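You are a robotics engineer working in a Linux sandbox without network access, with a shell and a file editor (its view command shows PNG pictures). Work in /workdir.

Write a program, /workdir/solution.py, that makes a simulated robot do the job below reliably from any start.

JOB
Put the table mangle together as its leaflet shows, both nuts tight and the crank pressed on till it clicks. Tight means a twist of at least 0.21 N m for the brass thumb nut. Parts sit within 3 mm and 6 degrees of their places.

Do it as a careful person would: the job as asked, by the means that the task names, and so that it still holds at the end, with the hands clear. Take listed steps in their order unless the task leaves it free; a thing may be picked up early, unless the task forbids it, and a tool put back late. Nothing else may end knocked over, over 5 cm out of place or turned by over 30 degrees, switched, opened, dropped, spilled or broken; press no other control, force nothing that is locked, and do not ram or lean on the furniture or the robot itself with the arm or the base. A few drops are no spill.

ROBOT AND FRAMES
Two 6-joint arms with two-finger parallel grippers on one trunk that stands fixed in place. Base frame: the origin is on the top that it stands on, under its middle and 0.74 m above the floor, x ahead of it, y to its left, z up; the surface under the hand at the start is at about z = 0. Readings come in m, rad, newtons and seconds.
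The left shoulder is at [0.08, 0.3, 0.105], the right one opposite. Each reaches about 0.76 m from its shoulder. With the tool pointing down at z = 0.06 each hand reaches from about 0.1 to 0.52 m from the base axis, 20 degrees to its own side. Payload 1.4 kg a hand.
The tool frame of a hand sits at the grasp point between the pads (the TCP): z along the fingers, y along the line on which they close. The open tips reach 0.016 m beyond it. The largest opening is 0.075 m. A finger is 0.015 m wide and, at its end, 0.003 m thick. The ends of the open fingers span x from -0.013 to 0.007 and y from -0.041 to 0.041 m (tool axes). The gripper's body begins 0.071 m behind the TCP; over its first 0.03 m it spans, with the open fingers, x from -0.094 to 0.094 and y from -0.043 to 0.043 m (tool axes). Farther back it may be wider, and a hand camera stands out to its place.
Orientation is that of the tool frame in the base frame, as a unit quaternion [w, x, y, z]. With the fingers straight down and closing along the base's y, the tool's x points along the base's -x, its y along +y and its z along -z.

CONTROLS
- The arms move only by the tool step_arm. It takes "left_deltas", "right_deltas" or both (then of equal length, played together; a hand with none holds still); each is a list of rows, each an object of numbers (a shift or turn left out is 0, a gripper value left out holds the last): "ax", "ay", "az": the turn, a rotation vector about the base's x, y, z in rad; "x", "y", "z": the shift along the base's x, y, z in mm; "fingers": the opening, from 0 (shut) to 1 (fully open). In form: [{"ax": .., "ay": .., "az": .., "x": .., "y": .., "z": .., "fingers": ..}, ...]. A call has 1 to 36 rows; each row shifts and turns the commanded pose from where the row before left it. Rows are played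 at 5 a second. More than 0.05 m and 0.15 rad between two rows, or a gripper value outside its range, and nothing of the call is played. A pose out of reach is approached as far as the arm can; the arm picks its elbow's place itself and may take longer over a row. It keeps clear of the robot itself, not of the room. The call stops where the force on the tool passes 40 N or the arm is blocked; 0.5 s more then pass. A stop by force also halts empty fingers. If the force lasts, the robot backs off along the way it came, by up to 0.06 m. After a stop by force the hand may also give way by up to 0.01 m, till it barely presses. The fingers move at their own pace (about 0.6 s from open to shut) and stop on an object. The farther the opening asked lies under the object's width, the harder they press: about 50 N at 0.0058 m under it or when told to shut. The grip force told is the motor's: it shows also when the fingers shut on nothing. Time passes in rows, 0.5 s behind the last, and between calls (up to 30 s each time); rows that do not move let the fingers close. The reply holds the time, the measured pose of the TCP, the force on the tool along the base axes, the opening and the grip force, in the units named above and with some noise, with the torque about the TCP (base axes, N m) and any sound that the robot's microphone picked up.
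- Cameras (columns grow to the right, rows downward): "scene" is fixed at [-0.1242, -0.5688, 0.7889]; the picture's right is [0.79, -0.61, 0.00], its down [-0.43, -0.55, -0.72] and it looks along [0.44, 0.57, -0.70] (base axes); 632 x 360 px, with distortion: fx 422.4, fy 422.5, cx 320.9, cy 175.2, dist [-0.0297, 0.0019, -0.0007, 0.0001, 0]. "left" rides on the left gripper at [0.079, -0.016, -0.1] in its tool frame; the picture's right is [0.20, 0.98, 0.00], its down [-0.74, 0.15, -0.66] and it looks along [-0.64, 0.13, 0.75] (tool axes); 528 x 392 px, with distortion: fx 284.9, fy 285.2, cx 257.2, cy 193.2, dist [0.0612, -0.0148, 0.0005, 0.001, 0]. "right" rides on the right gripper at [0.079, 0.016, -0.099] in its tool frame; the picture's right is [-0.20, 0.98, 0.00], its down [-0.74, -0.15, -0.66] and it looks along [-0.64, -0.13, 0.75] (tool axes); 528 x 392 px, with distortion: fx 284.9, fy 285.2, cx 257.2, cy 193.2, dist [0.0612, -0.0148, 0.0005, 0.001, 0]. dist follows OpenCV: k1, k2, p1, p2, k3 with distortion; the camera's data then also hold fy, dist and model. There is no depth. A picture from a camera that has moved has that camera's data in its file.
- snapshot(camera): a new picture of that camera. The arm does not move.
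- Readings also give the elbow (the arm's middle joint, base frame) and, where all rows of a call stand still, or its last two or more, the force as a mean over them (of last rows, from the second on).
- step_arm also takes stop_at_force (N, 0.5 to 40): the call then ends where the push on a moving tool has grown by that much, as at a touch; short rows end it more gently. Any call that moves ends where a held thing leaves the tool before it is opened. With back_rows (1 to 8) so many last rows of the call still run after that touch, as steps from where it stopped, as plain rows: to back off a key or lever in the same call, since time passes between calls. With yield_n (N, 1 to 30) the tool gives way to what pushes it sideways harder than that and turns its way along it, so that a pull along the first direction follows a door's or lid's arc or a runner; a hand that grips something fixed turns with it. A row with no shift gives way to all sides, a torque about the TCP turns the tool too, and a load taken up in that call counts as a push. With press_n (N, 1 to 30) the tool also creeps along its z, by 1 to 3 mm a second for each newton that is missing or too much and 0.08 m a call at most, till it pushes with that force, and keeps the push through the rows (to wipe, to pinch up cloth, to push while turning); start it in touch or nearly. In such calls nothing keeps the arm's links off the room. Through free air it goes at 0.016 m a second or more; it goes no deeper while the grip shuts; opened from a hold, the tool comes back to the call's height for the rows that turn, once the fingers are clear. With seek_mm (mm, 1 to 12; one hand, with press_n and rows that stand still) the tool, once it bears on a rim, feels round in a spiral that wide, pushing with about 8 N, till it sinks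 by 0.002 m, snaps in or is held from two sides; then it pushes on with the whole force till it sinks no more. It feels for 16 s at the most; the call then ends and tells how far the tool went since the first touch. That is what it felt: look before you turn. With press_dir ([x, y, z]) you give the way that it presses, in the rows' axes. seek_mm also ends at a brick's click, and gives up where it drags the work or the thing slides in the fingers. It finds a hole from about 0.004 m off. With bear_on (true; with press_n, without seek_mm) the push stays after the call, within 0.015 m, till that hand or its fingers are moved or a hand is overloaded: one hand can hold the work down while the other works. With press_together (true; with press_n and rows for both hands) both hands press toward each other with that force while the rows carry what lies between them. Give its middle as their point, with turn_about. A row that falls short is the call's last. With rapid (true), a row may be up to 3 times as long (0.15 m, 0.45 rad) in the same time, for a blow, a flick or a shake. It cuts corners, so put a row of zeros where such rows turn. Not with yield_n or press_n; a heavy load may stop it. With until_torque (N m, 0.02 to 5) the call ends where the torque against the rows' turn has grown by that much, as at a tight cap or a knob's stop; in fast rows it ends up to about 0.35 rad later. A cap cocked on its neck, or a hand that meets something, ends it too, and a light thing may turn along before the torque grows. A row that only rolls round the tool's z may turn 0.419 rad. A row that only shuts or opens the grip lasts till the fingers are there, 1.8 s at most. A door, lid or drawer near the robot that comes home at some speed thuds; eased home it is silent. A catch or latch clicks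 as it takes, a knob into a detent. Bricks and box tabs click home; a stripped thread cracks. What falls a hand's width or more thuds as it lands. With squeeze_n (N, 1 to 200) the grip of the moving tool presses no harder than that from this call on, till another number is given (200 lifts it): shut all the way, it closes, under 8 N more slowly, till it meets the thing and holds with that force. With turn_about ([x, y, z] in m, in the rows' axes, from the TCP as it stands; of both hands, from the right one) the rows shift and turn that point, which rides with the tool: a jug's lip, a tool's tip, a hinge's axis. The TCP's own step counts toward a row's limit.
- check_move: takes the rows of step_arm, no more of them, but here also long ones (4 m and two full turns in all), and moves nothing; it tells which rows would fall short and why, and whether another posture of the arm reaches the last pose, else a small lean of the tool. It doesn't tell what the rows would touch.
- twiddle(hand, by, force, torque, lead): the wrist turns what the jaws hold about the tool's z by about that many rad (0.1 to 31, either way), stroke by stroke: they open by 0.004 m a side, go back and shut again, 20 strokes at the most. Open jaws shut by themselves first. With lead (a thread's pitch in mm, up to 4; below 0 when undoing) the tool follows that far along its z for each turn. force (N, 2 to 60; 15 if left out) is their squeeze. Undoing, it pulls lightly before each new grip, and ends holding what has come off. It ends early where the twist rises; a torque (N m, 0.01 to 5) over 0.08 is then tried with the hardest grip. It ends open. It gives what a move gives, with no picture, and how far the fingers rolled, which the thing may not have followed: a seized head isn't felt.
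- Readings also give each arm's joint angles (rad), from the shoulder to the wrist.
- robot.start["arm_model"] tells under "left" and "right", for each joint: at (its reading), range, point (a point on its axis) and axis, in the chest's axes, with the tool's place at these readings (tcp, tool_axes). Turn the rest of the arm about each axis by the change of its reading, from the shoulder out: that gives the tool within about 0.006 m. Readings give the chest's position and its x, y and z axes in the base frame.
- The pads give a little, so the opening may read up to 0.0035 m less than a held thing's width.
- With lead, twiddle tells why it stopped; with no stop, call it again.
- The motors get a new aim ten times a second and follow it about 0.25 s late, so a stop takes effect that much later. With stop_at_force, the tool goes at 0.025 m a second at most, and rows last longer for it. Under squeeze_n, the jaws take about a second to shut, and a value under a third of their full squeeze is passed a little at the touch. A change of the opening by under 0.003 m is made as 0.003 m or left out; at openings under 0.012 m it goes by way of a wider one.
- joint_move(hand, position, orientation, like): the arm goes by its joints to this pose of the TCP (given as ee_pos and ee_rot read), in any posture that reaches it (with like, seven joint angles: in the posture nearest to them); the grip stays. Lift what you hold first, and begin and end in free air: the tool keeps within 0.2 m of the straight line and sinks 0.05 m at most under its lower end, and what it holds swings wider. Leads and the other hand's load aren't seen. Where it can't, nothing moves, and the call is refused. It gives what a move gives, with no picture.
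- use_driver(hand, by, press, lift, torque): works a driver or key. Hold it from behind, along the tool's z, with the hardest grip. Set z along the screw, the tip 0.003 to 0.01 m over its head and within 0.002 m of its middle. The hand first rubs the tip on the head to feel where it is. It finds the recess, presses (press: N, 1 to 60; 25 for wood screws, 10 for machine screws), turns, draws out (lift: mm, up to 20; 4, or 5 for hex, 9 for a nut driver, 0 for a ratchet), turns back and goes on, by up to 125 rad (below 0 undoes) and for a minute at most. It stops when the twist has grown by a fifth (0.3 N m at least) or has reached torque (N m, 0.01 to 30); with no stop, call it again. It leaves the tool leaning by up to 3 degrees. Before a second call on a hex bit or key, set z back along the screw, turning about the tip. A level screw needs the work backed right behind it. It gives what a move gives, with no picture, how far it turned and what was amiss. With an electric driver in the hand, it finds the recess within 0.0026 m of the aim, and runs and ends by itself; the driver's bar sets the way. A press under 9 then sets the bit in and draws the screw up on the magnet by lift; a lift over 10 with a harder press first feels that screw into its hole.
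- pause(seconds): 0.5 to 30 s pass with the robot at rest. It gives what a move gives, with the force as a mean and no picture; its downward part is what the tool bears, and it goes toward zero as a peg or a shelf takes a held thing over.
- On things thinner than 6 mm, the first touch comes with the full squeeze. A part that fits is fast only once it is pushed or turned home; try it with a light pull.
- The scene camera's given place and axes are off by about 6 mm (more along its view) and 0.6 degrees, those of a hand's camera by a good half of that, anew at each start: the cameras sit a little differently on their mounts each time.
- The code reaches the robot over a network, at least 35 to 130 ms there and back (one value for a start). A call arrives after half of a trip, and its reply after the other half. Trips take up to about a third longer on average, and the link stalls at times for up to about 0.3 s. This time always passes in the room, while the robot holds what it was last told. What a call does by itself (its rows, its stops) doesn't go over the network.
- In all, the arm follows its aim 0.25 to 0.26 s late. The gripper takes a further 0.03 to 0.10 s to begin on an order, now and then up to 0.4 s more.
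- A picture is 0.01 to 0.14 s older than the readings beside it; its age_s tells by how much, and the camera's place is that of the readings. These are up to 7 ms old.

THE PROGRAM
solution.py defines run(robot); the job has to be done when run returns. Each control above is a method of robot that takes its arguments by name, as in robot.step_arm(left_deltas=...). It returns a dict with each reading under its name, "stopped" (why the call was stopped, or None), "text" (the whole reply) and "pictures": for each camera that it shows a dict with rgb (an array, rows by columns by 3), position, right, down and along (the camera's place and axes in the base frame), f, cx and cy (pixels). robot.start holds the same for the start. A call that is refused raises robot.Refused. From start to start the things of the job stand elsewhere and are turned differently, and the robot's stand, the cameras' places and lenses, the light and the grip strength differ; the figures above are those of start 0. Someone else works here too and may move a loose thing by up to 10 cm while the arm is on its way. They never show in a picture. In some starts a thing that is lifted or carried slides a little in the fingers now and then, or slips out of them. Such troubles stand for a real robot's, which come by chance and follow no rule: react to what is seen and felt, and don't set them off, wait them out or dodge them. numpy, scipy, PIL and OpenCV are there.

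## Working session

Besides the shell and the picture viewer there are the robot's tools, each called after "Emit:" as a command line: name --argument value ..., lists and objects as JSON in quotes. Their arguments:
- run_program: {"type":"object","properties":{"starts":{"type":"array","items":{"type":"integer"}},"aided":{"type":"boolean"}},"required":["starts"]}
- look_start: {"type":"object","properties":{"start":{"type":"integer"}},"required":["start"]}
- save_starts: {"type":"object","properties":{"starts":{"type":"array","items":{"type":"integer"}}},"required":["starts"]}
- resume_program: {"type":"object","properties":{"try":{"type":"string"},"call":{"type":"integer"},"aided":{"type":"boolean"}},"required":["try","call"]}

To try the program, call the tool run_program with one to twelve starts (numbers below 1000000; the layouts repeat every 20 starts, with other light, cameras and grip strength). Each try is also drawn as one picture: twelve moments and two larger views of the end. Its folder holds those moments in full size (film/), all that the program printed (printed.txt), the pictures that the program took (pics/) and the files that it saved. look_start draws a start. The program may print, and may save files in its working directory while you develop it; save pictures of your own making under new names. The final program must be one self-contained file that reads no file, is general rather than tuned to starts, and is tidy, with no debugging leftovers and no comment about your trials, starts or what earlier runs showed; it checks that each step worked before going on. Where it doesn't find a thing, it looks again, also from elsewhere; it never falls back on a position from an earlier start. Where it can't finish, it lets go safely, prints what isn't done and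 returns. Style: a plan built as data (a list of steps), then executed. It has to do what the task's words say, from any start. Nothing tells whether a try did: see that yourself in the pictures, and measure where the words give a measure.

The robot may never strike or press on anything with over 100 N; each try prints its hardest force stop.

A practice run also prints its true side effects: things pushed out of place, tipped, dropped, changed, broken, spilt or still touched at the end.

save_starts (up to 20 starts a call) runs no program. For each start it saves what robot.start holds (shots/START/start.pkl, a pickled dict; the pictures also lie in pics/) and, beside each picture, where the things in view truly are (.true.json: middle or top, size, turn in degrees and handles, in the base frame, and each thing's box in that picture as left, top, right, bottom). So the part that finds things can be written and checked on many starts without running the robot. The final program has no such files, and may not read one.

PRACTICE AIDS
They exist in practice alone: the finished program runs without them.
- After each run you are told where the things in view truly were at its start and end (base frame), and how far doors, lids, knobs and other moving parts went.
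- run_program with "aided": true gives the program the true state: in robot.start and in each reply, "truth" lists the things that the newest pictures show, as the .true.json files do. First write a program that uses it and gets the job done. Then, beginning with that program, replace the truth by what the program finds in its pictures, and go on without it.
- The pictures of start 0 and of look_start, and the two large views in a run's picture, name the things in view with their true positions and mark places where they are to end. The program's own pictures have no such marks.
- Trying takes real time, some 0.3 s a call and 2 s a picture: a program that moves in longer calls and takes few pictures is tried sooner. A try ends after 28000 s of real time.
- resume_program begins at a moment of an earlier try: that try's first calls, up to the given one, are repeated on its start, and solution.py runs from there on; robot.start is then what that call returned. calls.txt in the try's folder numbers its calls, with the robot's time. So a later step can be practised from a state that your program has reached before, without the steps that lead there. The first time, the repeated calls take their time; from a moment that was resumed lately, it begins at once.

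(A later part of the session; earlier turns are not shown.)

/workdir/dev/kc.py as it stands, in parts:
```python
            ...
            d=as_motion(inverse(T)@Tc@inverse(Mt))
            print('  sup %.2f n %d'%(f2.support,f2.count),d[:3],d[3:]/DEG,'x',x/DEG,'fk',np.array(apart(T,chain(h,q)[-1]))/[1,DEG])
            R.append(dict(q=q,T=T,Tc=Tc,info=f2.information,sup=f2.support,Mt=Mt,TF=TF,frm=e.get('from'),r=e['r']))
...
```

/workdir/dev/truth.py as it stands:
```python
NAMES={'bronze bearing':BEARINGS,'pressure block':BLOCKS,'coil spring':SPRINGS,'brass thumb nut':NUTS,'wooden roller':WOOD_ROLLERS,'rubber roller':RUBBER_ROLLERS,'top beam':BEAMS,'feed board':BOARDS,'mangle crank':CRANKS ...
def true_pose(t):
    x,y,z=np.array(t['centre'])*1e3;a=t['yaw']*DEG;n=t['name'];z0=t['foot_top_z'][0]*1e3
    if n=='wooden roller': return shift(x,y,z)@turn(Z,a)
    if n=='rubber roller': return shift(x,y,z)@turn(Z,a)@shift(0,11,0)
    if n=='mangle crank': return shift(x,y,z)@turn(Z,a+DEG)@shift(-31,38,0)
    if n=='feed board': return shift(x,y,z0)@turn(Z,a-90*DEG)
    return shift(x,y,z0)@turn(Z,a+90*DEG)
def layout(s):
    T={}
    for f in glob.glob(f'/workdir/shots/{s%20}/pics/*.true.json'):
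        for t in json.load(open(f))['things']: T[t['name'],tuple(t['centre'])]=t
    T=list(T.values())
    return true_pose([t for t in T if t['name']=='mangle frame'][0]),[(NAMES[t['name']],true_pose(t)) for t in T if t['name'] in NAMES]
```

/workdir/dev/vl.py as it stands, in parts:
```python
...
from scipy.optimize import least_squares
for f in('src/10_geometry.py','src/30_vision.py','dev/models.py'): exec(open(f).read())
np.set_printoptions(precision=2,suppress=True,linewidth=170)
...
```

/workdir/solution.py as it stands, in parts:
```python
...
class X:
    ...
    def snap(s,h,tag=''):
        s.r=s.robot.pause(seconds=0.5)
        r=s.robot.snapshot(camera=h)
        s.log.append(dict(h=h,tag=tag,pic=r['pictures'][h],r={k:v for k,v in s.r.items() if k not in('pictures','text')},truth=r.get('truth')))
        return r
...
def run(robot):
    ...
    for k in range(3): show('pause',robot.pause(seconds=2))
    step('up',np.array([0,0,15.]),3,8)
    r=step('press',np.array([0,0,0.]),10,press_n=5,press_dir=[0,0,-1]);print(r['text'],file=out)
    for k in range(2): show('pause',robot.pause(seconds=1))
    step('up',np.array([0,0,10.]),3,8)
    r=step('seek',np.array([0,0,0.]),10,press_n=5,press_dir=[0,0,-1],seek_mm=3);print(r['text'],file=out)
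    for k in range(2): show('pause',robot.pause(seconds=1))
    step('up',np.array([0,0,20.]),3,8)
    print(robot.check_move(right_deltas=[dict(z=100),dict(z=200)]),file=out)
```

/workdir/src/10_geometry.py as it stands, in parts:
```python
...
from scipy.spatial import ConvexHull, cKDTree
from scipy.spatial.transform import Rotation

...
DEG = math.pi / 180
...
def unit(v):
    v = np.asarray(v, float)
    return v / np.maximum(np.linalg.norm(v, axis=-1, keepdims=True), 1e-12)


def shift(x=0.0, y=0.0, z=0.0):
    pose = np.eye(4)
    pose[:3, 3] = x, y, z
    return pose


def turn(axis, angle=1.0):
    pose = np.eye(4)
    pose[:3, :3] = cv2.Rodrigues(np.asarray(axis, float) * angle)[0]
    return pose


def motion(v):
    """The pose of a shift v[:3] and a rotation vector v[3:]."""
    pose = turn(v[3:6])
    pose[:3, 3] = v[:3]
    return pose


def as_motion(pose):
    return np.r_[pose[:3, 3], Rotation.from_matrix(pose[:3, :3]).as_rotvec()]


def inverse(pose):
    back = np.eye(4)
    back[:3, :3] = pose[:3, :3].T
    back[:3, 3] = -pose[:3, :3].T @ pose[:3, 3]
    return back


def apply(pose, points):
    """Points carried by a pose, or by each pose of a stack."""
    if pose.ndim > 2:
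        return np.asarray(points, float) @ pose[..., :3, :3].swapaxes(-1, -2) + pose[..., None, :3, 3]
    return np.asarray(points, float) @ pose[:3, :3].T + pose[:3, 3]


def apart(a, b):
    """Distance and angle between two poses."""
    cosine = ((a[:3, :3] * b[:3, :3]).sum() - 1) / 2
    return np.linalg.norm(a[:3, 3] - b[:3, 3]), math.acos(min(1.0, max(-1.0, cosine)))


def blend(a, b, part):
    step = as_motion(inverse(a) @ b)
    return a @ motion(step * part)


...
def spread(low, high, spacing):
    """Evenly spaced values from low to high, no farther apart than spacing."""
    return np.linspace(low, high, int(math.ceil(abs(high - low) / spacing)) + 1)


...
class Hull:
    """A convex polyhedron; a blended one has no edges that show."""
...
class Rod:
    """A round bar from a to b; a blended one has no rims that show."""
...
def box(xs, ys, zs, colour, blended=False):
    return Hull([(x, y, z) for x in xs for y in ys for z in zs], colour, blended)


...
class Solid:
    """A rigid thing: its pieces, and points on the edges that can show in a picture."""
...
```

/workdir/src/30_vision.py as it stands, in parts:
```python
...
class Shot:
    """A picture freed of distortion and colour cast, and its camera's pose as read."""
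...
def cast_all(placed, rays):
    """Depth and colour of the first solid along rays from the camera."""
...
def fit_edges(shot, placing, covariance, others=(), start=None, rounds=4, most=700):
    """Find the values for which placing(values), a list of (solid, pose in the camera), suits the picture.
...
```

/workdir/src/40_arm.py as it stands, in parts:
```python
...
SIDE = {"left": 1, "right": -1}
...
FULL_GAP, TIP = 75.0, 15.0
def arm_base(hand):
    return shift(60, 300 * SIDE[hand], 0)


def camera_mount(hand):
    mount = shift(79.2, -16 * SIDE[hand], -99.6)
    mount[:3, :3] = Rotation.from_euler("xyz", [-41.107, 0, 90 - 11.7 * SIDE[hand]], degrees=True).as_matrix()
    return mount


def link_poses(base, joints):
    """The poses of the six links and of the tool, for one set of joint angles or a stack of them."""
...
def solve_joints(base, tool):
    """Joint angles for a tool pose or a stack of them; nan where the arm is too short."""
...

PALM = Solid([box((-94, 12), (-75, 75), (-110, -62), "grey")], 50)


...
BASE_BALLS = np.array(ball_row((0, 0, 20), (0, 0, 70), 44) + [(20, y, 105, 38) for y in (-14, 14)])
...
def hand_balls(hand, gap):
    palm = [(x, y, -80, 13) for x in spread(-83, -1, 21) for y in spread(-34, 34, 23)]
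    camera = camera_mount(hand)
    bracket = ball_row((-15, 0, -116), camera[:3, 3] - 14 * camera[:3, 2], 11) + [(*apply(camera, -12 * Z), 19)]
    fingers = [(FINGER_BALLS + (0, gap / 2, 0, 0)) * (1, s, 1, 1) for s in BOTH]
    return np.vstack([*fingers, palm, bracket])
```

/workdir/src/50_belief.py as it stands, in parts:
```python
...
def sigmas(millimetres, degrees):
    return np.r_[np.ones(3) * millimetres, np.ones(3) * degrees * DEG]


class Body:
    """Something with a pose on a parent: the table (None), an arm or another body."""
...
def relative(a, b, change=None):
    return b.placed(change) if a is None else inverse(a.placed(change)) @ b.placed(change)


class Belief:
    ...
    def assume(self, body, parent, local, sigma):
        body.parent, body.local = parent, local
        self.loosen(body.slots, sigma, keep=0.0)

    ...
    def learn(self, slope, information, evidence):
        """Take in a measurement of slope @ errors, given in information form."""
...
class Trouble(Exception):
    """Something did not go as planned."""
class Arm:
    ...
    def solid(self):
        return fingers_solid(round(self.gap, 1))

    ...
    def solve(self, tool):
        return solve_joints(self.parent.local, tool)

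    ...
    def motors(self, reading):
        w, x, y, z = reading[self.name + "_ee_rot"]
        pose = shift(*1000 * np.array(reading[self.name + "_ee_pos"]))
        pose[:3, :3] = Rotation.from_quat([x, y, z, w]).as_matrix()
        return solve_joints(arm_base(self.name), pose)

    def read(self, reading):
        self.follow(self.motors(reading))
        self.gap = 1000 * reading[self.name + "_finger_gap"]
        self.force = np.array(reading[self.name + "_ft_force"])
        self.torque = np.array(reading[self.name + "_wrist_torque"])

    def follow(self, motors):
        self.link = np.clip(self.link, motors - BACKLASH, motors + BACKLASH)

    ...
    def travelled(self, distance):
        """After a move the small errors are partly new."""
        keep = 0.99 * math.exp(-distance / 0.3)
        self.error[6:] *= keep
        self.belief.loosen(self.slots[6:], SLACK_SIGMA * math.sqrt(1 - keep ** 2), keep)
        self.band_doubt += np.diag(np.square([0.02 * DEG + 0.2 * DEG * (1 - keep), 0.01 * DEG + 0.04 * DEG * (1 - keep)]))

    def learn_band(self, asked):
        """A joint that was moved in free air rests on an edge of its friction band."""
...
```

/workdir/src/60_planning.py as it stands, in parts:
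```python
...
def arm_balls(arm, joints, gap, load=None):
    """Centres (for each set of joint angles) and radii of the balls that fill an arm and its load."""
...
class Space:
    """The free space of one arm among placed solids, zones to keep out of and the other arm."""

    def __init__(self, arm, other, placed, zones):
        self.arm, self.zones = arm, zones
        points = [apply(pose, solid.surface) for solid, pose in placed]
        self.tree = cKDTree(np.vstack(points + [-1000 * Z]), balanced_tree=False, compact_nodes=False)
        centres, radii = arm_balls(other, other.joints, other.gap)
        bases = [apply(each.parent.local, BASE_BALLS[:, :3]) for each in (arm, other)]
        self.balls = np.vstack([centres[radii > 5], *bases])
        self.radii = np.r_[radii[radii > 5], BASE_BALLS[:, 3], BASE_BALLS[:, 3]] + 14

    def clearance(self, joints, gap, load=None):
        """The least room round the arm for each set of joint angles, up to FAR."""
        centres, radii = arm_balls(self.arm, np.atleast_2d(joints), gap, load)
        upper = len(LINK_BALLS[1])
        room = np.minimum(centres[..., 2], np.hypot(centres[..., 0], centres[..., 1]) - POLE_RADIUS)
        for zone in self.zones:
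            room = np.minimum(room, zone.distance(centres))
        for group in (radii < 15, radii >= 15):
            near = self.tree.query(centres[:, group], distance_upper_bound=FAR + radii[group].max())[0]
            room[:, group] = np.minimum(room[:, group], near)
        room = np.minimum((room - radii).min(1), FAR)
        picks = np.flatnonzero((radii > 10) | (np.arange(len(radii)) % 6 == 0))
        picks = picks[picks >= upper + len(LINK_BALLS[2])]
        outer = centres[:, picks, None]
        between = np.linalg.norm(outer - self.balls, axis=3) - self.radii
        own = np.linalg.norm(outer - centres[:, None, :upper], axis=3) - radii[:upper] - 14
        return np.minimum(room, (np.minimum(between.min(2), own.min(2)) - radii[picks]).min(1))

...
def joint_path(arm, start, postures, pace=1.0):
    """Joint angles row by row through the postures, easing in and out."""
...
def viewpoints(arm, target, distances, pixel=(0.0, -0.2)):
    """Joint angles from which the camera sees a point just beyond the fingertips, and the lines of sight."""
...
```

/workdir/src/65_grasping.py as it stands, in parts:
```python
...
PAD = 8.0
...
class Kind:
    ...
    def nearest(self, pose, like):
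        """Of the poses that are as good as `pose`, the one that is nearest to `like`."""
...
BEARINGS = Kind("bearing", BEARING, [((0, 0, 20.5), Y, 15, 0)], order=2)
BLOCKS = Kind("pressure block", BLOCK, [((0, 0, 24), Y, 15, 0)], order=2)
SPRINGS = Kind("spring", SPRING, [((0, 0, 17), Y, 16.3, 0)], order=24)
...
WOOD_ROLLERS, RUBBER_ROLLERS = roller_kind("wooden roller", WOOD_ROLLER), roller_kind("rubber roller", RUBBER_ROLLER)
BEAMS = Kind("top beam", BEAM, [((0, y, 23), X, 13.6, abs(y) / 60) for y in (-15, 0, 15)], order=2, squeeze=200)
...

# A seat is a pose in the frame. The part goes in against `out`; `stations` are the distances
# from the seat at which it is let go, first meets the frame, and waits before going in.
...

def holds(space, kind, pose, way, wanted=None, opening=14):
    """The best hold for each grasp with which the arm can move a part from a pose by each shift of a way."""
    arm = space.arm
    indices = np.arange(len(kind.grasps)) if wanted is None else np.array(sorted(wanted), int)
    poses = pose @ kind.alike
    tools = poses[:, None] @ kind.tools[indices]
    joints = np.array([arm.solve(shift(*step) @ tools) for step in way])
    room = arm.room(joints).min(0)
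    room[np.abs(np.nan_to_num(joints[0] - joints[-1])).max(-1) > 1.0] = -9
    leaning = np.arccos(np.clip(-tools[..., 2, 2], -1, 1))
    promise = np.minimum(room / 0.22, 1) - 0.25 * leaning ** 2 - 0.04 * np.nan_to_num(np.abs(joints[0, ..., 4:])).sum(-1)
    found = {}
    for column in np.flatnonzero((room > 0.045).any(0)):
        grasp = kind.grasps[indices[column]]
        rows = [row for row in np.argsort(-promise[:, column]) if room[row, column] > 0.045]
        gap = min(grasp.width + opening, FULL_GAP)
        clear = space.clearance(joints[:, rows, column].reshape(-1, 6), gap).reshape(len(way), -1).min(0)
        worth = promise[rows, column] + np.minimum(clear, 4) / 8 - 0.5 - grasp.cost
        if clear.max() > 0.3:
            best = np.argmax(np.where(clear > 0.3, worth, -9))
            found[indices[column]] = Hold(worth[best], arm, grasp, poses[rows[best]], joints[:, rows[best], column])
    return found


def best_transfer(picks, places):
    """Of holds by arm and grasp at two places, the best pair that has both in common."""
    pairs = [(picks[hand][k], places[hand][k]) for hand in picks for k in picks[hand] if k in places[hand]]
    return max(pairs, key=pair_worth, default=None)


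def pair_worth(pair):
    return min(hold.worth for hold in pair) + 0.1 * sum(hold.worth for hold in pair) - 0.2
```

```bash
cd /workdir
python3 - <<'E'
p='src/60_planning.py';s=open(p).read()
s=s.replace('''    def __init__(self, arm, other, placed, zones):
        self.arm, self.zones = arm, zones
        points = [apply(pose, solid.surface) for solid, pose in placed]
        self.tree = cKDTree(np.vstack(points + [-1000 * Z]), balanced_tree=False, compact_nodes=False)
        centres, radii = arm_balls(other, other.joints, other.gap)
        bases = [apply(each.parent.local, BASE_BALLS[:, :3]) for each in (arm, other)]
        self.balls = np.vstack([centres[radii > 5], *bases])
        self.radii = np.r_[radii[radii > 5], BASE_BALLS[:, 3], BASE_BALLS[:, 3]] + 14
''','''    def __init__(self, arm, placed, zones, other, other_joints):
        self.arm, self.zones = arm, zones
        points = [apply(pose, solid.surface) for solid, pose in placed]
        self.tree = cKDTree(np.vstack(points + [-1000 * Z]), balanced_tree=False, compact_nodes=False)
        self.set_other(other, other_joints, other.gap)

    def set_other(self, other, joints, gap):
        centres, radii = arm_balls(other, joints, gap)
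        picks = (radii > 10) | (np.arange(len(radii)) % 6 == 0)
        bases = [apply(each.parent.local, BASE_BALLS[:, :3]) for each in (self.arm, other)]
        self.balls = np.vstack([centres[picks], *bases])
        self.radii = np.r_[radii[picks], BASE_BALLS[:, 3], BASE_BALLS[:, 3]] + 14
''')
s=s.replace('''        outer = centres[:, picks, None]
        between = np.linalg.norm(outer - self.balls, axis=3) - self.radii
        own = np.linalg.norm(outer - centres[:, None, :upper], axis=3) - radii[:upper] - 14
''','''        outer = centres[:, picks]
        between = cdist(outer.reshape(-1, 3), self.balls).reshape(*outer.shape[:2], -1) - self.radii
        own = np.linalg.norm(outer[:, :, None] - centres[:, None, :upper], axis=3) - radii[:upper] - 14
''')
open(p,'w').write(s)
p='src/10_geometry.py';s=open(p).read()
s=s.replace("from scipy.spatial.transform","from scipy.spatial.distance import cdist\nfrom scipy.spatial.transform")
open(p,'w').write(s)
p='src/40_arm.py';s=open(p).read()
s=s.replace('''PALM = Solid([box((-94, 12), (-75, 75), (-110, -62), "grey")], 50)
''','''OWN_PALM = Solid([box((-94, 12), (-75, 75), (-110, -62), "grey")], 50)
WRIST = Solid([box((-96, 12), (-45, 45), (-95, -62), "grey"), Rod((-44, 0, -95), (-44, 0, -200), 36, "grey"),
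               Rod((-15, 0, -114), (100, 0, -108), 22, "grey")], 50)
''')
s=s.replace("for y in spread(-34, 34, 23)]","for y in spread(-31, 31, 23)]")
open(p,'w').write(s)
p='src/65_grasping.py';s=open(p).read()
a=s.index("# A seat is a pose");b=s.index("def holds(")
s=s[:a]+'''# A seat is a pose in the frame. The part goes in against `out`, held as in `leaning`. It is let go at
# the distance `release` from there, first meets the frame at `entry`, and waits at `hover`.
Seat = namedtuple("Seat", "pose leaning out release entry hover")

BEARING_Z, WOOD_Z, RUBBER_Z, BLOCK_Z = 36.0, 60.0, 104.0, 104.0


def seat_at(x, y, z, release, entry, hover, spin=0.0, lean=0.0):
    pose = shift(x, y, z) @ turn(Z, spin)
    return Seat(pose, pose @ turn(Y, lean), Z, release - z, entry - z, hover - z)


def bearing_seat(side):
    return seat_at(0, side * POST_Y, BEARING_Z, POST_TOP - 8, POST_TOP, POST_TOP + 40)


def roller_seat(z):
    return seat_at(0, 0, z, z, POST_TOP + 5.6, STUD_TOP + 20)


def block_seat(side):
    return seat_at(0, side * POST_Y, BLOCK_Z, POST_TOP - 11, POST_TOP, POST_TOP + 40)


def spring_seat(side):
    return seat_at(0, side * POST_Y, BLOCK_Z + 26.5, BLOCK_Z + 27.5, BLOCK_Z + 38, PILLAR_TOP + 8)


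def nut_seat(side):
    return seat_at(-side * STUD_X, side * POST_Y, PILLAR_TOP + 10, STUD_TOP - 4, STUD_TOP, STUD_TOP + 12)


def board_seat(side):
    return seat_at(side * (PIN_X + 4), 0, SHELF_TOP, SHELF_TOP + 2.5, PIN_TOP + 1, PIN_TOP + 14,
                   0 if side > 0 else math.pi, 5 * DEG)


BEAM_SEAT = seat_at(0, 0, PILLAR_TOP, PILLAR_TOP + 3, STUD_TOP, STUD_TOP + 12)
CRANK_SEAT = Seat(shift(0, -146, RUBBER_Z), shift(0, -146, RUBBER_Z), -Y, 0, 16, 30)


'''+s[b:]
open(p,'w').write(s)
E
cat > src/70_robot.py <<'E'


# ----------------------------------------------------------------------------
# Moving and looking
# ----------------------------------------------------------------------------

PARKED = {hand: np.array([0.95 * side, -0.45, 1.0, 1.35, 0, 0]) for hand, side in SIDE.items()}
GOOD_FIT = 0.3


class Dropped(Trouble):
    """The part has left the fingers."""


class Station:
    """The robot, and all that is known of the table before it."""

    def __init__(self, robot):
        self.robot, self.belief = robot, Belief()
        self.arms = {hand: Arm(hand, self.belief, robot.start) for hand in SIDE}
        self.things, self.zones, self.frame = [], [], None

    def other(self, arm):
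        return self.arms["left" if arm.name == "right" else "right"]

    def space(self, arm, without=(), parked=False):
        other = self.other(arm)
        placed = [(thing.solid, thing.placed()) for thing in self.things if thing is not arm.load and thing not in without]
        return Space(arm, placed, self.zones, other, PARKED[other.name] if parked else other.joints)

    def call(self, control, **arguments):
        reply = getattr(self.robot, control)(**arguments)
        for arm in self.arms.values():
            arm.read(reply)
        return reply

    def play(self, arm, path, fingers=None, free=True, rest=1, **options):
        """Go along a path of joint angles; `free` tells that nothing is touched on the way."""
        path = np.atleast_2d(path)
        if (arm.room(path) < -0.35).any():
            raise Trouble("a pose is out of the arm's reach")
        start = arm.joints
        rows = arm.rows(path, fingers) + [{}] * rest
        for first in range(0, len(rows), 36):
            if len(path) > 1:
                arm.link = path[min(first + 36, len(path)) - 2] - arm.offsets
            stopped = self.call("step_arm", **{arm.name + "_deltas": rows[first:first + 36]}, **options)["stopped"]
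            if stopped:
                arm.command = arm.link.copy()
                raise Trouble(stopped)
        arm.travelled(np.abs(np.diff([start, *path], axis=0)).sum(0).max())
        if free:
            arm.learn_band(np.abs(path - start).max(0) * LEVER > 0.12)

    def straight(self, arm, tool, step=8.0, **options):
        """Move the tool along a straight line, by so many mm a row."""
        start = arm.placed()
        distance, angle = apart(start, tool)
        count = int(max(distance, 250 * angle) / step) + 1
        self.play(arm, arm.solve(np.array([blend(start, tool, (k + 1) / count) for k in range(count)])), **options)

    def settle(self, arm, tool, tolerance=0.5, tries=4):
        """Correct what the joints' friction leaves of a move; tells how far off the tool still is."""
        for attempt in range(tries + 1):
            distance, angle = apart(arm.placed(), tool)
            off = math.hypot(distance, 60 * angle)
            if off < tolerance or attempt == tries:
                return off
            self.straight(arm, tool)

    def travel(self, arm, joints, fingers=None, space=None):
        """Go through free air to a posture."""
        load = None if arm.load is None else apply(arm.load.local, arm.load.kind.load)
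        space = space or self.space(arm)
        gap = max(arm.gap, fingers or 0)
        route = space.route(arm.joints, joints, gap, load) or space.route(arm.joints, joints, gap, load, margin=7)
        if route is None:
            raise Trouble("no clear way")
        self.play(arm, joint_path(arm, arm.joints, route, 1.0 if load is None else 0.6), fingers)
        if self.settle(arm, link_poses(arm.parent.local, joints)[-1], 2.5, 2) > 12:
            raise Trouble("the arm did not get where it was sent")

    def park(self, arm):
        if np.abs(arm.joints - PARKED[arm.name]).max() > 0.15:
            self.travel(arm, PARKED[arm.name])

    def set_fingers(self, arm, gap, **options):
        rows = [{"fingers": float(np.clip(gap / FULL_GAP, 0, 1))}, {}]
        self.call("step_arm", **{arm.name + "_deltas": rows}, **options)

    def snapshot(self, arm):
        shot = Shot(self.robot.snapshot(camera=arm.name)["pictures"][arm.name])
        arm.follow(solve_joints(arm_base(arm.name), shot.read @ inverse(camera_mount(arm.name))))
        return shot

    def in_sight(self, arm, without=None):
        """The solids that can hide something from an arm's camera, with their poses in it."""
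        back, other = inverse(arm.camera.placed()), self.other(arm)
        solids = [(body.solid, body) for body in (arm, other, *self.things) if body is not without]
        return [(solid, back @ body.placed()) for solid, body in (*solids, (OWN_PALM, arm), (WRIST, other))]

    def measure(self, arm, shot, body, least=GOOD_FIT):
        """Fit a body to a picture and, if it is there, learn from that. Returns the fit."""
        pose, slope = relative(arm.camera, body), self.belief.slope(arm.camera, body)
        size = np.sort(np.ptp(body.solid.corners, axis=0))[1]
        line = pose[:3, :3].T @ pose[:3, 3]
        noise = np.diag(np.square([0.15] * 3 + [0.25 / size] * 3))
        noise[:3, :3] += np.outer(line, line) * (0.3 * np.linalg.norm(line) / (shot.focal[0] * size)) ** 2
        prior = slope @ self.belief.covariance @ slope.T + noise + np.diag(np.square([0.4] * 3 + [0.4 / size] * 3))
        fit = fit_edges(shot, lambda v: [(body.solid, pose @ motion(v))], prior, self.in_sight(arm, body),
                        most=1200 if body is self.frame else 700)
        if fit.support >= least and fit.count >= 15:
            soften = np.linalg.inv(np.eye(6) + 0.5 * fit.information @ noise)
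            evidence = (fit.information + np.linalg.inv(prior)) @ fit.values
            self.belief.learn(slope, 0.5 * soften @ fit.information, 0.5 * soften @ evidence)
        return fit

    def look(self, arm, *bodies):
        """Take a picture and measure the frame and the bodies in it; tells whether all of these were there."""
        shot = self.snapshot(arm)
        if self.frame is not None and self.frame not in bodies:
            self.measure(arm, shot, self.frame)
        fits = [self.measure(arm, shot, body) for body in bodies]
        return all(fit.support >= GOOD_FIT and fit.count >= 15 for fit in fits)

    def view(self, arm, target, liking, distances=(170, 220, 280), body=None):
        """Take the camera to a clear view of a point; liking(joints, lines of sight) rates the choices."""
        joints, lines = viewpoints(arm, target, distances)
        worth = liking(joints, lines) - 0.08 * np.abs(joints - arm.joints).sum(1)
        space, other = self.space(arm), self.other(arm)
        solids = [(thing.solid, thing.placed()) for thing in self.things if thing is not body]
        solids += [(other.solid, other.placed()), (WRIST, other.placed())]
        order = np.argsort(-worth)
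        for batch in np.array_split(order, len(order) // 60 + 1):
            for k in batch[space.clearance(joints[batch], FULL_GAP) > 18][:6]:
                back = inverse(link_poses(arm.parent.local, joints[k])[-1] @ arm.camera.local)
                seen = apply(back, target)
                depth = cast_all([(solid, back @ pose) for solid, pose in solids], unit(seen)[None])[0][0]
                if depth > np.linalg.norm(seen) - 12 and space.route(arm.joints, joints[k], FULL_GAP) is not None:
                    return self.travel(arm, joints[k], FULL_GAP, space)
        raise Trouble("no place to look from")

    def calibrate_camera(self, arm):
        """Find how the camera sits on its mount from the fingers in its pictures."""
        for gap in (25, 50, FULL_GAP):
            self.set_fingers(arm, gap)
            self.measure(arm, self.snapshot(arm), arm, 0.2)

    def calibrate_arm(self, arm, count=5):
        """Find the arm's errors from the frame, seen with the wrist in unlike postures."""
        taken = [arm.joints]
        for _ in range(count):
            def unlike(joints, _):
                return np.linalg.norm((joints[:, None] - taken) * (1.5, 1, 1, 1, 1, 0.5), axis=2).min(1)

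            self.view(arm, apply(self.frame.placed(), 70 * Z), unlike, (240, 300), self.frame)
            self.look(arm, self.frame)
            taken.append(arm.joints)
E
cat > src/80_handling.py <<'E'


# ----------------------------------------------------------------------------
# Handling parts
# ----------------------------------------------------------------------------

LIFT = 40.0


class Part(Body):
    def __init__(self, kind, pose):
        super().__init__(kind.name, kind.solid, pose)
        self.kind, self.seat = kind, None


class Fitter(Station):
    """Picks parts up, passes them on and puts them into their seats."""

    def tool_for(self, arm, pose):
        """Where the tool has to be for its load to be at a pose, or one as good."""
        part = arm.load
        return pose @ inverse(part.local)

    def pick(self, part, hold):
        arm, grasp, kind = hold.arm, hold.grasp, part.kind
        self.park(self.other(arm))
        self.travel(arm, hold.joints[-1], FULL_GAP)

        def tool(height):
            return shift(z=height) @ kind.nearest(part.placed(), hold.pose) @ grasp.tool

        if not self.look(arm, part):
            raise Trouble(f"the {part.name} is not where it was")
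        self.straight(arm, tool(22), fingers=grasp.width + 24)
        self.look(arm, part)
        self.straight(arm, tool(3), fingers=grasp.width + 14)
        self.look(arm, part)
        self.settle(arm, tool(0), 0.7)
        part.local = kind.nearest(part.placed(), hold.pose)
        self.grip(arm, part, grasp)
        self.straight(arm, shift(z=LIFT) @ arm.placed(), 5)
        self.check_load(arm)

    def grip(self, arm, part, grasp):
        """Shut the fingers on a part, which turns and moves into the middle between the pads."""
        self.set_fingers(arm, 0, squeeze_n=part.kind.squeeze)
        if not -4.5 < arm.gap - grasp.width < 2.5:
            self.set_fingers(arm, grasp.width + 14)
            raise Trouble(f"the fingers did not close on the {part.name} as they should")
        off = as_motion(relative(arm, part) @ grasp.tool) * (1, 0, 1, 0, 1, 0)
        self.belief.assume(part, arm, motion(off) @ inverse(grasp.tool), np.zeros(6))
        self.unsettle(part, sigmas((0.9, 0.5, 0.9), (1.5, 3, 1.5)))
        arm.load, arm.grasp = part, grasp

    def unsettle(self, part, sigma):
        """Allow for a held part having moved between the pads; sigma is along and about the tool's axes."""
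        back = inverse(part.local)
        carry = np.kron(np.eye(2), back[:3, :3])
        carry[:3, 3:] = np.cross(apply(back, PAD * Z), back[:3, :3].T).T
        self.belief.covariance[np.ix_(part.slots, part.slots)] += carry @ np.diag(sigma ** 2) @ carry.T

    def check_load(self, arm):
        if arm.gap < arm.grasp.width - 5:
            raise Dropped(f"the {arm.load.name} has slipped out")
        self.look(arm, arm.load)

    def release(self, arm, parent, pose, sigma, opening=7):
        part, arm.load = arm.load, None
        self.set_fingers(arm, arm.gap + opening)
        self.belief.assume(part, parent, pose, sigma)

    def insert(self, arm, seat, hold):
        part = arm.load
        inside = inverse(self.frame.placed()) @ hold.pose

        def tool(distance):
            return self.frame.placed() @ shift(*distance * seat.out) @ inside @ inverse(part.local)

        self.travel(arm, arm.solve(tool(seat.hover)))
        self.unsettle(part, sigmas(0.4, 1))
        self.check_load(arm)
        self.settle(arm, tool(seat.hover), 1.0)
        for above in (11, 7, 4.5, 2.5):
            self.straight(arm, tool(seat.entry + above))
            if above > 3:
                self.look(arm, part)
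        self.straight(arm, tool(seat.entry - 6), 1.5, free=False)
        self.note('in', arm, tool(seat.entry - 6))
        self.straight(arm, tool(seat.release), 4, free=False)
        self.note('down', arm, tool(seat.release))
        self.look(arm, part)
        away = tool(max(seat.hover, seat.release + 30))
        self.release(arm, self.frame, part.kind.nearest(seat.pose, inside), sigmas((0.7, 0.7, 4), 2))
        self.straight(arm, away)
        part.seat = seat

    def put_down(self, arm, hold):
        part = arm.load

        def tool(height):
            return shift(z=height) @ hold.pose @ inverse(part.local)

        self.travel(arm, arm.solve(tool(LIFT)))
        self.check_load(arm)
        self.straight(arm, tool(6))
        self.settle(arm, tool(4), 0.8)
        self.straight(arm, tool(-2), 2, free=False)
        self.release(arm, None, hold.pose, sigmas((1.5, 1.5, 0.4), (0.2, 0.2, 2)), 12)
        self.straight(arm, shift(z=LIFT) @ arm.placed())
        self.look(arm, part)

    def plan_moves(self, part, seat):
        """Pairs of holds that bring a part to its seat: at once, or by way of the table."""
        kind, frame = part.kind, self.frame.placed()
        spaces = {hand: self.space(arm, (part,), parked=True) for hand, arm in self.arms.items()}
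        way = [frame[:3, :3] @ seat.out * distance for distance in (seat.release, seat.entry, seat.hover)]
        lift = [0 * Z, LIFT * Z]
        picks = {hand: holds(space, kind, part.placed(), lift) for hand, space in spaces.items()}
        places = {hand: holds(space, kind, frame @ seat.leaning, way, opening=6) for hand, space in spaces.items()}
        direct = best_transfer(picks, places)
        best, worth = direct and [direct], pair_worth(direct) + 0.3 if direct else -9
        if worth < 0.85:
            for pose in self.resting_places(part, picks, places):
                downs, ups = ({hand: holds(spaces[hand], kind, pose, lift, found) if found else {}
                               for hand, found in ends.items()} for ends in (picks, places))
                legs = [best_transfer(picks, downs), best_transfer(ups, places)]
                if all(legs) and min(map(pair_worth, legs)) > worth:
                    best, worth = legs, min(map(pair_worth, legs))
        if not best:
            raise Trouble(f"no way to bring the {part.name} to its place")
        return best

    def resting_places(self, part, picks, places):
        """The most promising free places on the table to put a part down and take it anew."""
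        kind = part.kind
        turns = np.arange(0, 360 if kind.order == 1 else 180 if kind.order == 2 else 1, 30) * DEG
        poses = np.array([shift(x, y, z + kind.lying) @ turn(Z, spin) for x, y, z in self.free_spots(part) for spin in turns])
        promise = []
        for ends in (picks, places):
            best = np.full(len(poses), -9.0)
            for found in ends.values():
                for hold in sorted(found.values(), key=lambda hold: -hold.worth)[:8]:
                    tools = poses[:, None] @ kind.alike @ hold.grasp.tool
                    room = np.minimum(*(hold.arm.room(hold.arm.solve(shift(z=up) @ tools)) for up in (0, LIFT))).max(1)
                    best = np.maximum(best, np.minimum(room / 0.3, hold.worth + 0.2 * room))
            promise.append(best)
        order = np.argsort(-np.minimum(*promise) - 0.1 * np.add(*promise))
        return poses[order[:14:2]]

    def free_spots(self, part):
        frame = self.frame.placed()
        return [apply(frame, (x, 0, BASE_TOP)) for x in (0,)] if part.kind is BEARINGS else \
            [apply(self.rest.placed(), (0, y, 6)) for y in (-50, 0, 50)]

    def bring(self, part, seat):
        for _ in range(3):
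            legs = self.plan_moves(part, seat)
            pick, place = legs[0]
            self.pick(part, pick)
            if len(legs) == 1:
                return place
            self.put_down(pick.arm, place)
        raise Trouble("too many moves")
E
cat > dev/harness.py <<'E'

# ---- development harness ----
import pickle,os,time,json,glob,traceback,types
np.set_printoptions(precision=2,suppress=True,linewidth=170)
LOG=open('log.txt','w')
def log(*a): print(*a,file=LOG,flush=True)
exec(open('/workdir/dev/truth.py').read())
class Counted:
    def __init__(s,robot,n=0): s.robot,s.n,s.start,s.Refused,s.clock,s.last=robot,n,robot.start,robot.Refused,0,None
    def __getattr__(s,name):
        def f(**kw):
            r=getattr(s.robot,name)(**kw);s.n+=1;s.clock=r.get('clock',s.clock);s.last=r
            extra=[l for l in r['text'].split('\n') if not l.startswith(('left_','right_','clock','chest','taken','left joints','right joints'))]
            if extra and name!='check_move': log('   #%d t%.0f'%(s.n,s.clock),'SAYS',extra)
            return r
        return f
def short(T): v=as_motion(T);return '%s %s'%(np.round(v[:3],1),np.round(v[3:]/DEG,1))
class Dev:
    def note(s,tag,arm,tool):
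        a=arm.placed();log('  #%d t%.0f'%(s.robot.n,s.robot.clock),tag,arm.name,'off',np.round(a[:3,3]-tool[:3,3],1),np.round(Rotation.from_matrix(a[:3,:3]@tool[:3,:3].T).as_rotvec()/DEG,1),'F',arm.force,'gap %.1f'%arm.gap)
    def play(s,arm,path,*a,**k):
        super().play(arm,path,*a,**k);q=np.atleast_2d(path)[-1];T=link_poses(arm.parent.local,q)[-1]
        log('      play #%d'%s.robot.n,arm.name[0],len(np.atleast_2d(path)),'off',np.round(arm.placed()[:3,3]-T[:3,3],1),'dq',(arm.joints-q)/DEG,'push',arm.push.astype(int),'c',arm.band[:,0]/DEG,'w',arm.band[:,1]/DEG,'F',arm.force)
        with open('stiff.txt','a') as f: print(arm.name,*arm.command,*arm.motors(s.robot.last),*arm.force,*arm.torque,file=f)
    def snapshot(s,arm):
        shot=super().snapshot(arm);shot.n=s.robot.n;shot.pic=s.robot.last['pictures'][arm.name];return shot
    def measure(s,arm,shot,body,*a,**k):
        before=relative(arm.camera,body);fit=super().measure(arm,shot,body,*a,**k);after=relative(arm.camera,body)
        if fit.count:
            log('    #%d'%shot.n,arm.name[0],body.name,'sup %.2f n %d'%(fit.support,fit.count),'fit',short(motion(fit.values)),'d %.0f'%np.linalg.norm(after[:3,3]))
            os.makedirs('fits',exist_ok=True)
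            key=[k for k,v in globals().items() if v is body.solid]
            sid=lambda so:([k for k,v in globals().items() if v is so]+[float(2*so.pieces[0].corners[0,1]+1.6) if isinstance(so.pieces[0],Hull) else 0])[0]
            pickle.dump(dict(solid=sid(body.solid),before=before,pose=before@motion(fit.values),after=after,others=[(sid(so),T) for so,T in s.in_sight(arm,body)],sup=fit.support,camera=arm.camera.placed(),hand=arm.name),open('fits/%d_%s.pkl'%(shot.n,body.name.split()[-1]),'wb'))
            if not os.path.exists('fits/%d.pic'%shot.n): pickle.dump(shot.pic,open('fits/%d.pic'%shot.n,'wb'))
        return fit
    def report(s):
        for t in s.things: log('   thing',t.name,short(relative(s.frame,t)) if getattr(t,'seat',None) else short(t.placed()))
        for a in s.arms.values(): log('   arm',a.name,a.error[:6]/DEG,short(inverse(arm_base(a.name))@a.parent.local),'mount',short(inverse(camera_mount(a.name))@a.camera.local))
    def save(s,tag):
        names={id(v):k for k,v in globals().items() if isinstance(v,(Solid,Kind,type)) and (not isinstance(v,type) or v.__module__==Arm.__module__ or v in(Seat,Grasp,Hold))}
        class P(pickle.Pickler):
            def persistent_id(p,o): return 'robot' if o is s.robot else names.get(id(o))
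        with open('ck_%s.pkl'%tag,'wb') as f: P(f).dump((s.robot.n,s.__dict__))
        log('CHECKPOINT',tag,'call',s.robot.n,'t %.0f'%s.robot.clock)
    def restore(s,path):
        class U(pickle.Unpickler):
            def persistent_load(u,k): return s.robot if k=='robot' else globals()[k]
        n,d=U(open(path,'rb')).load();s.__dict__.update(d);s.robot.n=n
    def from_truth(s,start):
        F,parts=layout(start);x0,y0=F[:2,3]
        s.zones=[Hull([(x0+x,y0+y,z) for x,z in((85,0),(175,300),(400,0),(400,300)) for y in(200,750)],'')]
        s.frame=s.belief.add(Body('frame',FRAME,F),sigmas((1,1,.05),(.02,.02,.7)));s.things=[s.frame]
        for k,T in parts: s.things.append(s.belief.add(Part(k,T),sigmas((2,2,1),(.3,.3,2))))
        a,b=[t.local for t in s.things[1:] if t.kind.axis[1]];R=a.copy();R[:3,3]=(a[:3,3]+b[:3,3])/2*(1,1,0)
        s.rest=s.belief.add(Body('rest',REST,R),sigmas((3,3,.2),(.1,.1,1)));s.things.append(s.rest)
def start_number(): return int(os.getcwd().split('start')[-1].split('_')[0])
E
cat > dev/x1.py <<'E'
class J(Dev,Fitter): pass
STEPS=[('bR',BEARINGS,bearing_seat(-1)),('bL',BEARINGS,bearing_seat(1)),('wood',WOOD_ROLLERS,roller_seat(WOOD_Z)),('rub',RUBBER_ROLLERS,roller_seat(RUBBER_Z)),('pR',BLOCKS,block_seat(-1)),('pL',BLOCKS,block_seat(1)),
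 ('sR',SPRINGS,spring_seat(-1)),('sL',SPRINGS,spring_seat(1)),('beam',BEAMS,BEAM_SEAT)]
def run(robot):
    j=J(Counted(robot))
    try:
        j.from_truth(start_number())
        for a in j.arms.values(): j.play(a,joint_path(a,a.joints,[a.joints+[0,-.25,0,-.3,0,0]]));j.park(a);j.calibrate_camera(a)
        for a in j.arms.values(): j.calibrate_arm(a);j.park(a)
        j.report();j.save('cal')
        for name,kind,seat in STEPS[:2]:
            log('STEP',name);part=[t for t in j.things if getattr(t,'kind',None) is kind and t.seat is None][0]
            hold=j.bring(part,seat);j.insert(hold.arm,seat,hold);j.save(name)
    except Exception: log(traceback.format_exc());print('FAILED')
    j.report()
E
cat > dev/mk.sh <<'E'
#!/bin/bash
# mk.sh experiment.py : build solution.py from the modules + harness + experiment
cd /workdir; cat src/[0-8]*.py dev/harness.py "$@" > solution.py; python3 -m py_compile solution.py
E
chmod +x dev/mk.sh; dev/mk.sh dev/x1.py; python3 -c "
exec(open('dev/lib.py').read())
print(link_poses(arm_base('left'),PARKED['left'])[-1])"
```

```text
[[ -0.19  -0.81   0.55 173.63]
 [ -0.26   0.58   0.77 458.89]
 [ -0.95   0.    -0.32 463.59]
 [  0.     0.     0.     1.  ]]
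```

Emit:
run_program --starts '[0]'

```text
start 0: the program ran to its end; ended at 186 s after 84 calls; force stops 0; side effects: none; picture: runs/008_start0/film.png
truly, at the start (base frame, m): mangle frame middle [0.441, 0.012, 0.091], turned -87.0 degrees; bronze bearing middle [0.236, -0.321, 0.016], turned -101.0 degrees; pressure block middle [0.295, -0.297, 0.023], turned -82.0 degrees; coil spring middle [0.349, -0.29, 0.017], turned -82.0 degrees; bronze bearing middle [0.223, -0.271, 0.016], turned 109.0 degrees; pressure block middle [0.305, -0.368, 0.023], turned -82.0 degrees; coil spring middle [0.358, -0.361, 0.017], turned -82.0 degrees; wooden roller middle [0.212, -0.027, 0.032], turned 7.0 degrees; rubber roller middle [0.289, -0.029, 0.032], turned 7.0 degrees; feed board middle [0.326, 0.315, 0.015], turned -2.0 degrees; feed board middle [0.323, 0.235, 0.015], turned -2.0 degrees; top beam middle [0.33, 0.407, 0.02], turned -2.0 degrees; brass thumb nut middle [0.4, -0.283, 0.012], turned -82.0 degrees; brass thumb nut middle [0.41, -0.354, 0.012], turned -82.0 degrees; mangle crank middle [0.473, -0.309, 0.015], turned 7.0 degrees; small parts tray middle [0.364, -0.324, 0.006], turned -82.0 degrees
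truly, at the end (base frame, m): mangle frame middle [0.441, 0.012, 0.091], turned -87.0 degrees; bronze bearing middle [0.442, 0.01, 0.026], turned 59.0 degrees; pressure block middle [0.295, -0.297, 0.023], turned -82.0 degrees; coil spring middle [0.349, -0.29, 0.017], turned -82.0 degrees; bronze bearing middle [0.223, -0.271, 0.016], turned 109.0 degrees; pressure block middle [0.305, -0.368, 0.023], turned -82.0 degrees; coil spring middle [0.358, -0.361, 0.017], turned -82.0 degrees; wooden roller middle [0.212, -0.027, 0.032], turned 7.0 degrees; rubber roller middle [0.289, -0.029, 0.032], turned 7.0 degrees; feed board middle [0.326, 0.315, 0.015], turned -2.0 degrees; feed board middle [0.323, 0.235, 0.015], turned -2.0 degrees; top beam middle [0.33, 0.407, 0.02], turned -2.0 degrees; brass thumb nut middle [0.4, -0.283, 0.012], turned -82.0 degrees; brass thumb nut middle [0.41, -0.354, 0.012], turned -82.0 degrees; mangle crank middle [0.473, -0.309, 0.015], turned 7.0 degrees; roller rest middle [0.251, -0.023, 0.018], turned -83.0 degrees
FAILED
```

```bash
cd /workdir && grep -v ' play ' $(ls -d runs/* | tail -1)/log.txt | cut -c1-220 | head -120
```

```text
    #6 l left sup 0.49 n 155 fit [3.2 3.6 0.1] [-0.3 -0.3 -0.2] d 127
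    #8 l left sup 0.50 n 170 fit [-0.9  0.3  1.2] [-0.  -0.2  0.1] d 128
    #10 l left sup 0.44 n 170 fit [-0.6  0.2  0.8] [ 0.  -0.1  0. ] d 129
    #15 r right sup 0.76 n 190 fit [ 4.2 -1.1 -3.8] [-0.2  0.2 -0.3] d 123
    #17 r right sup 0.80 n 172 fit [-0.4 -0.1  0.4] [-0.1  0.2  0.1] d 123
    #19 r right sup 0.83 n 172 fit [-0.5 -0.1  0.8] [-0.   0.2  0.1] d 124
    #21 l frame sup 0.50 n 769 fit [-0.3 -2.3 10.5] [ 3.  -3.4 -1. ] d 331
    #25 l frame sup 0.53 n 951 fit [2.6 5.6 1.4] [0.7 0.5 0.1] d 302
    #29 l frame sup 0.50 n 902 fit [ 3.4 -2.6 -1.3] [-0.2 -0.4 -0.1] d 367
    #32 l frame sup 0.51 n 990 fit [-0.   1.2 -0.7] [ 0.1 -0.1  0. ] d 322
    #35 l frame sup 0.53 n 924 fit [2.1 1.3 0.8] [-0.1 -0.1  0.2] d 349
    #39 r frame sup 0.59 n 776 fit [-1.9  7.7  8.6] [ 1.2 -0.7  0.1] d 329
    #42 r frame sup 0.57 n 1000 fit [ 0.5 -3.3 -0.7] [-0.1  0.9  0.3] d 308
    #45 r frame sup 0.59 n 654 fit [ 1.7 -1.5 -1.4] [-0.3 -0.6 -0.1] d 321
    #48 r frame sup 0.49 n 1055 fit [0.2 2.8 1.9] [ 0.5  0.1 -0.2] d 359
    #52 r frame sup 0.55 n 987 fit [-1.6  0.4 -0. ] [-0.1 -0.2  0.2] d 334
   thing frame [440.5  11.7  -0. ] [0.  0.  3.6]
   thing bearing [ 236. -321.    4.] [  0.   0. -11.]
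   thing pressure block [ 295. -297.    4.] [0. 0. 8.]
   thing spring [ 349. -290.    4.] [0. 0. 8.]
   thing bearing [ 223. -271.    4.] [  -0.   -0. -161.]
   thing pressure block [ 305. -368.    4.] [0. 0. 8.]
   thing spring [ 358. -361.    4.] [0. 0. 8.]
   thing wooden roller [212. -27.  32.] [0. 0. 7.]
   thing rubber roller [287.7 -18.1  32. ] [0. 0. 7.]
   thing feed board [326. 315.   4.] [ -0.  -0. -92.]
   thing feed board [323. 235.   4.] [ -0.  -0. -92.]
   thing top beam [330. 407.   4.] [ 0.  0. 88.]
   thing nut [ 400. -283.    4.] [0. 0. 8.]
   thing nut [ 410. -354.    4.] [0. 0. 8.]
   thing crank [ 437.  -275.7   15. ] [0. 0. 8.]
   thing rest [249.8 -22.5   0. ] [0. 0. 7.]
   arm left [ 0.24  0.6  -0.43  1.06  0.37 -5.25] [ 3.   3.1 -0.4] [ 0.1 -0.1  0.1] mount [-4.   2.  -0.2] [-0.2 -0.1  0. ]
   arm right [-0.13  1.06  0.04  0.88 -0.11  0.98] [ 3.6 -1.8  2.2] [-0.2 -0.8 -0. ] mount [ 2.2 -0.6  4.9] [-0.5 -0.1  0. ]
CHECKPOINT cal call 53 t 134
STEP bR
    #57 r bearing sup 0.48 n 191 fit [-2.  -3.5 -1.6] [-1.7  0.8 -0.2] d 185
    #59 r bearing sup 0.54 n 191 fit [ 0.2 -1.2 -1.8] [-2.2  1.  -0.8] d 169
    #61 r bearing sup 0.51 n 191 fit [ 0.3 -0.1 -0.7] [-2.   1.1 -0.6] d 150
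    #67 r bearing sup 0.36 n 125 fit [-0.9 -0.5  0.2] [0.6 1.  0.3] d 147
    #71 r frame sup 0.49 n 395 fit [ 0.3 -1.1  0.5] [-0.  -0.1 -0. ] d 197
    #71 r bearing sup 0.27 n 123 fit [-0.1 -0.1  0.1] [-0.   0.1 -0.1] d 147
    #80 r frame sup 0.50 n 395 fit [ 0.2 -1.5 -0.6] [-0.2  0.  -0.1] d 200
    #80 r bearing sup 0.29 n 160 fit [-1.7  0.4 -0.7] [-0.4  0.2 -0.5] d 185
    #84 r frame sup 0.44 n 413 fit [-0.7  0.2 -0.7] [-0.1  0.   0.1] d 174
    #84 r bearing sup 0.24 n 164 fit [-2.   0.6 -0.2] [ 0.4  0.2 -1.2] d 163
Traceback (most recent call last):
  File "solution.py", line 1536, in run
    hold=j.bring(part,seat);j.insert(hold.arm,seat,hold);j.save(name)
  File "solution.py", line 1462, in bring
    self.pick(part, pick)
    ~~~~~~~~~^^^^^^^^^^^^
  File "solution.py", line 1336, in pick
    raise Trouble(f"the {part.name} is not where it was")
<run_path>.Trouble: the bearing is not where it was

   thing frame [440.8  12.2   0. ] [0.  0.  3.6]
   thing bearing [440.5  11.7  15.6] [  0.   0. 150.]
   thing pressure block [ 295. -297.    4.] [0. 0. 8.]
   thing spring [ 349. -290.    4.] [0. 0. 8.]
   thing bearing [ 223. -271.    4.] [  -0.   -0. -161.]
   thing pressure block [ 305. -368.    4.] [0. 0. 8.]
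   thing spring [ 358. -361.    4.] [0. 0. 8.]
   thing wooden roller [212. -27.  32.] [0. 0. 7.]
   thing rubber roller [287.7 -18.1  32. ] [0. 0. 7.]
   thing feed board [326. 315.   4.] [ -0.  -0. -92.]
   thing feed board [323. 235.   4.] [ -0.  -0. -92.]
   thing top beam [330. 407.   4.] [ 0.  0. 88.]
   thing nut [ 400. -283.    4.] [0. 0. 8.]
   thing nut [ 410. -354.    4.] [0. 0. 8.]
   thing crank [ 437.  -275.7   15. ] [0. 0. 8.]
   thing rest [249.8 -22.5   0. ] [0. 0. 7.]
   arm left [ 0.29  0.6  -0.43  1.06  0.37 -5.25] [ 3.   3.2 -0.4] [ 0.1 -0.1  0.1] mount [-4.   2.  -0.2] [-0.2 -0.1  0. ]
   arm right [-0.09  1.05  0.12  0.81 -0.18  0.94] [ 4.4 -1.5  2.5] [-0.2 -0.9 -0. ] mount [ 2.2 -0.6  4.9] [-0.6 -0.1  0.1]
```

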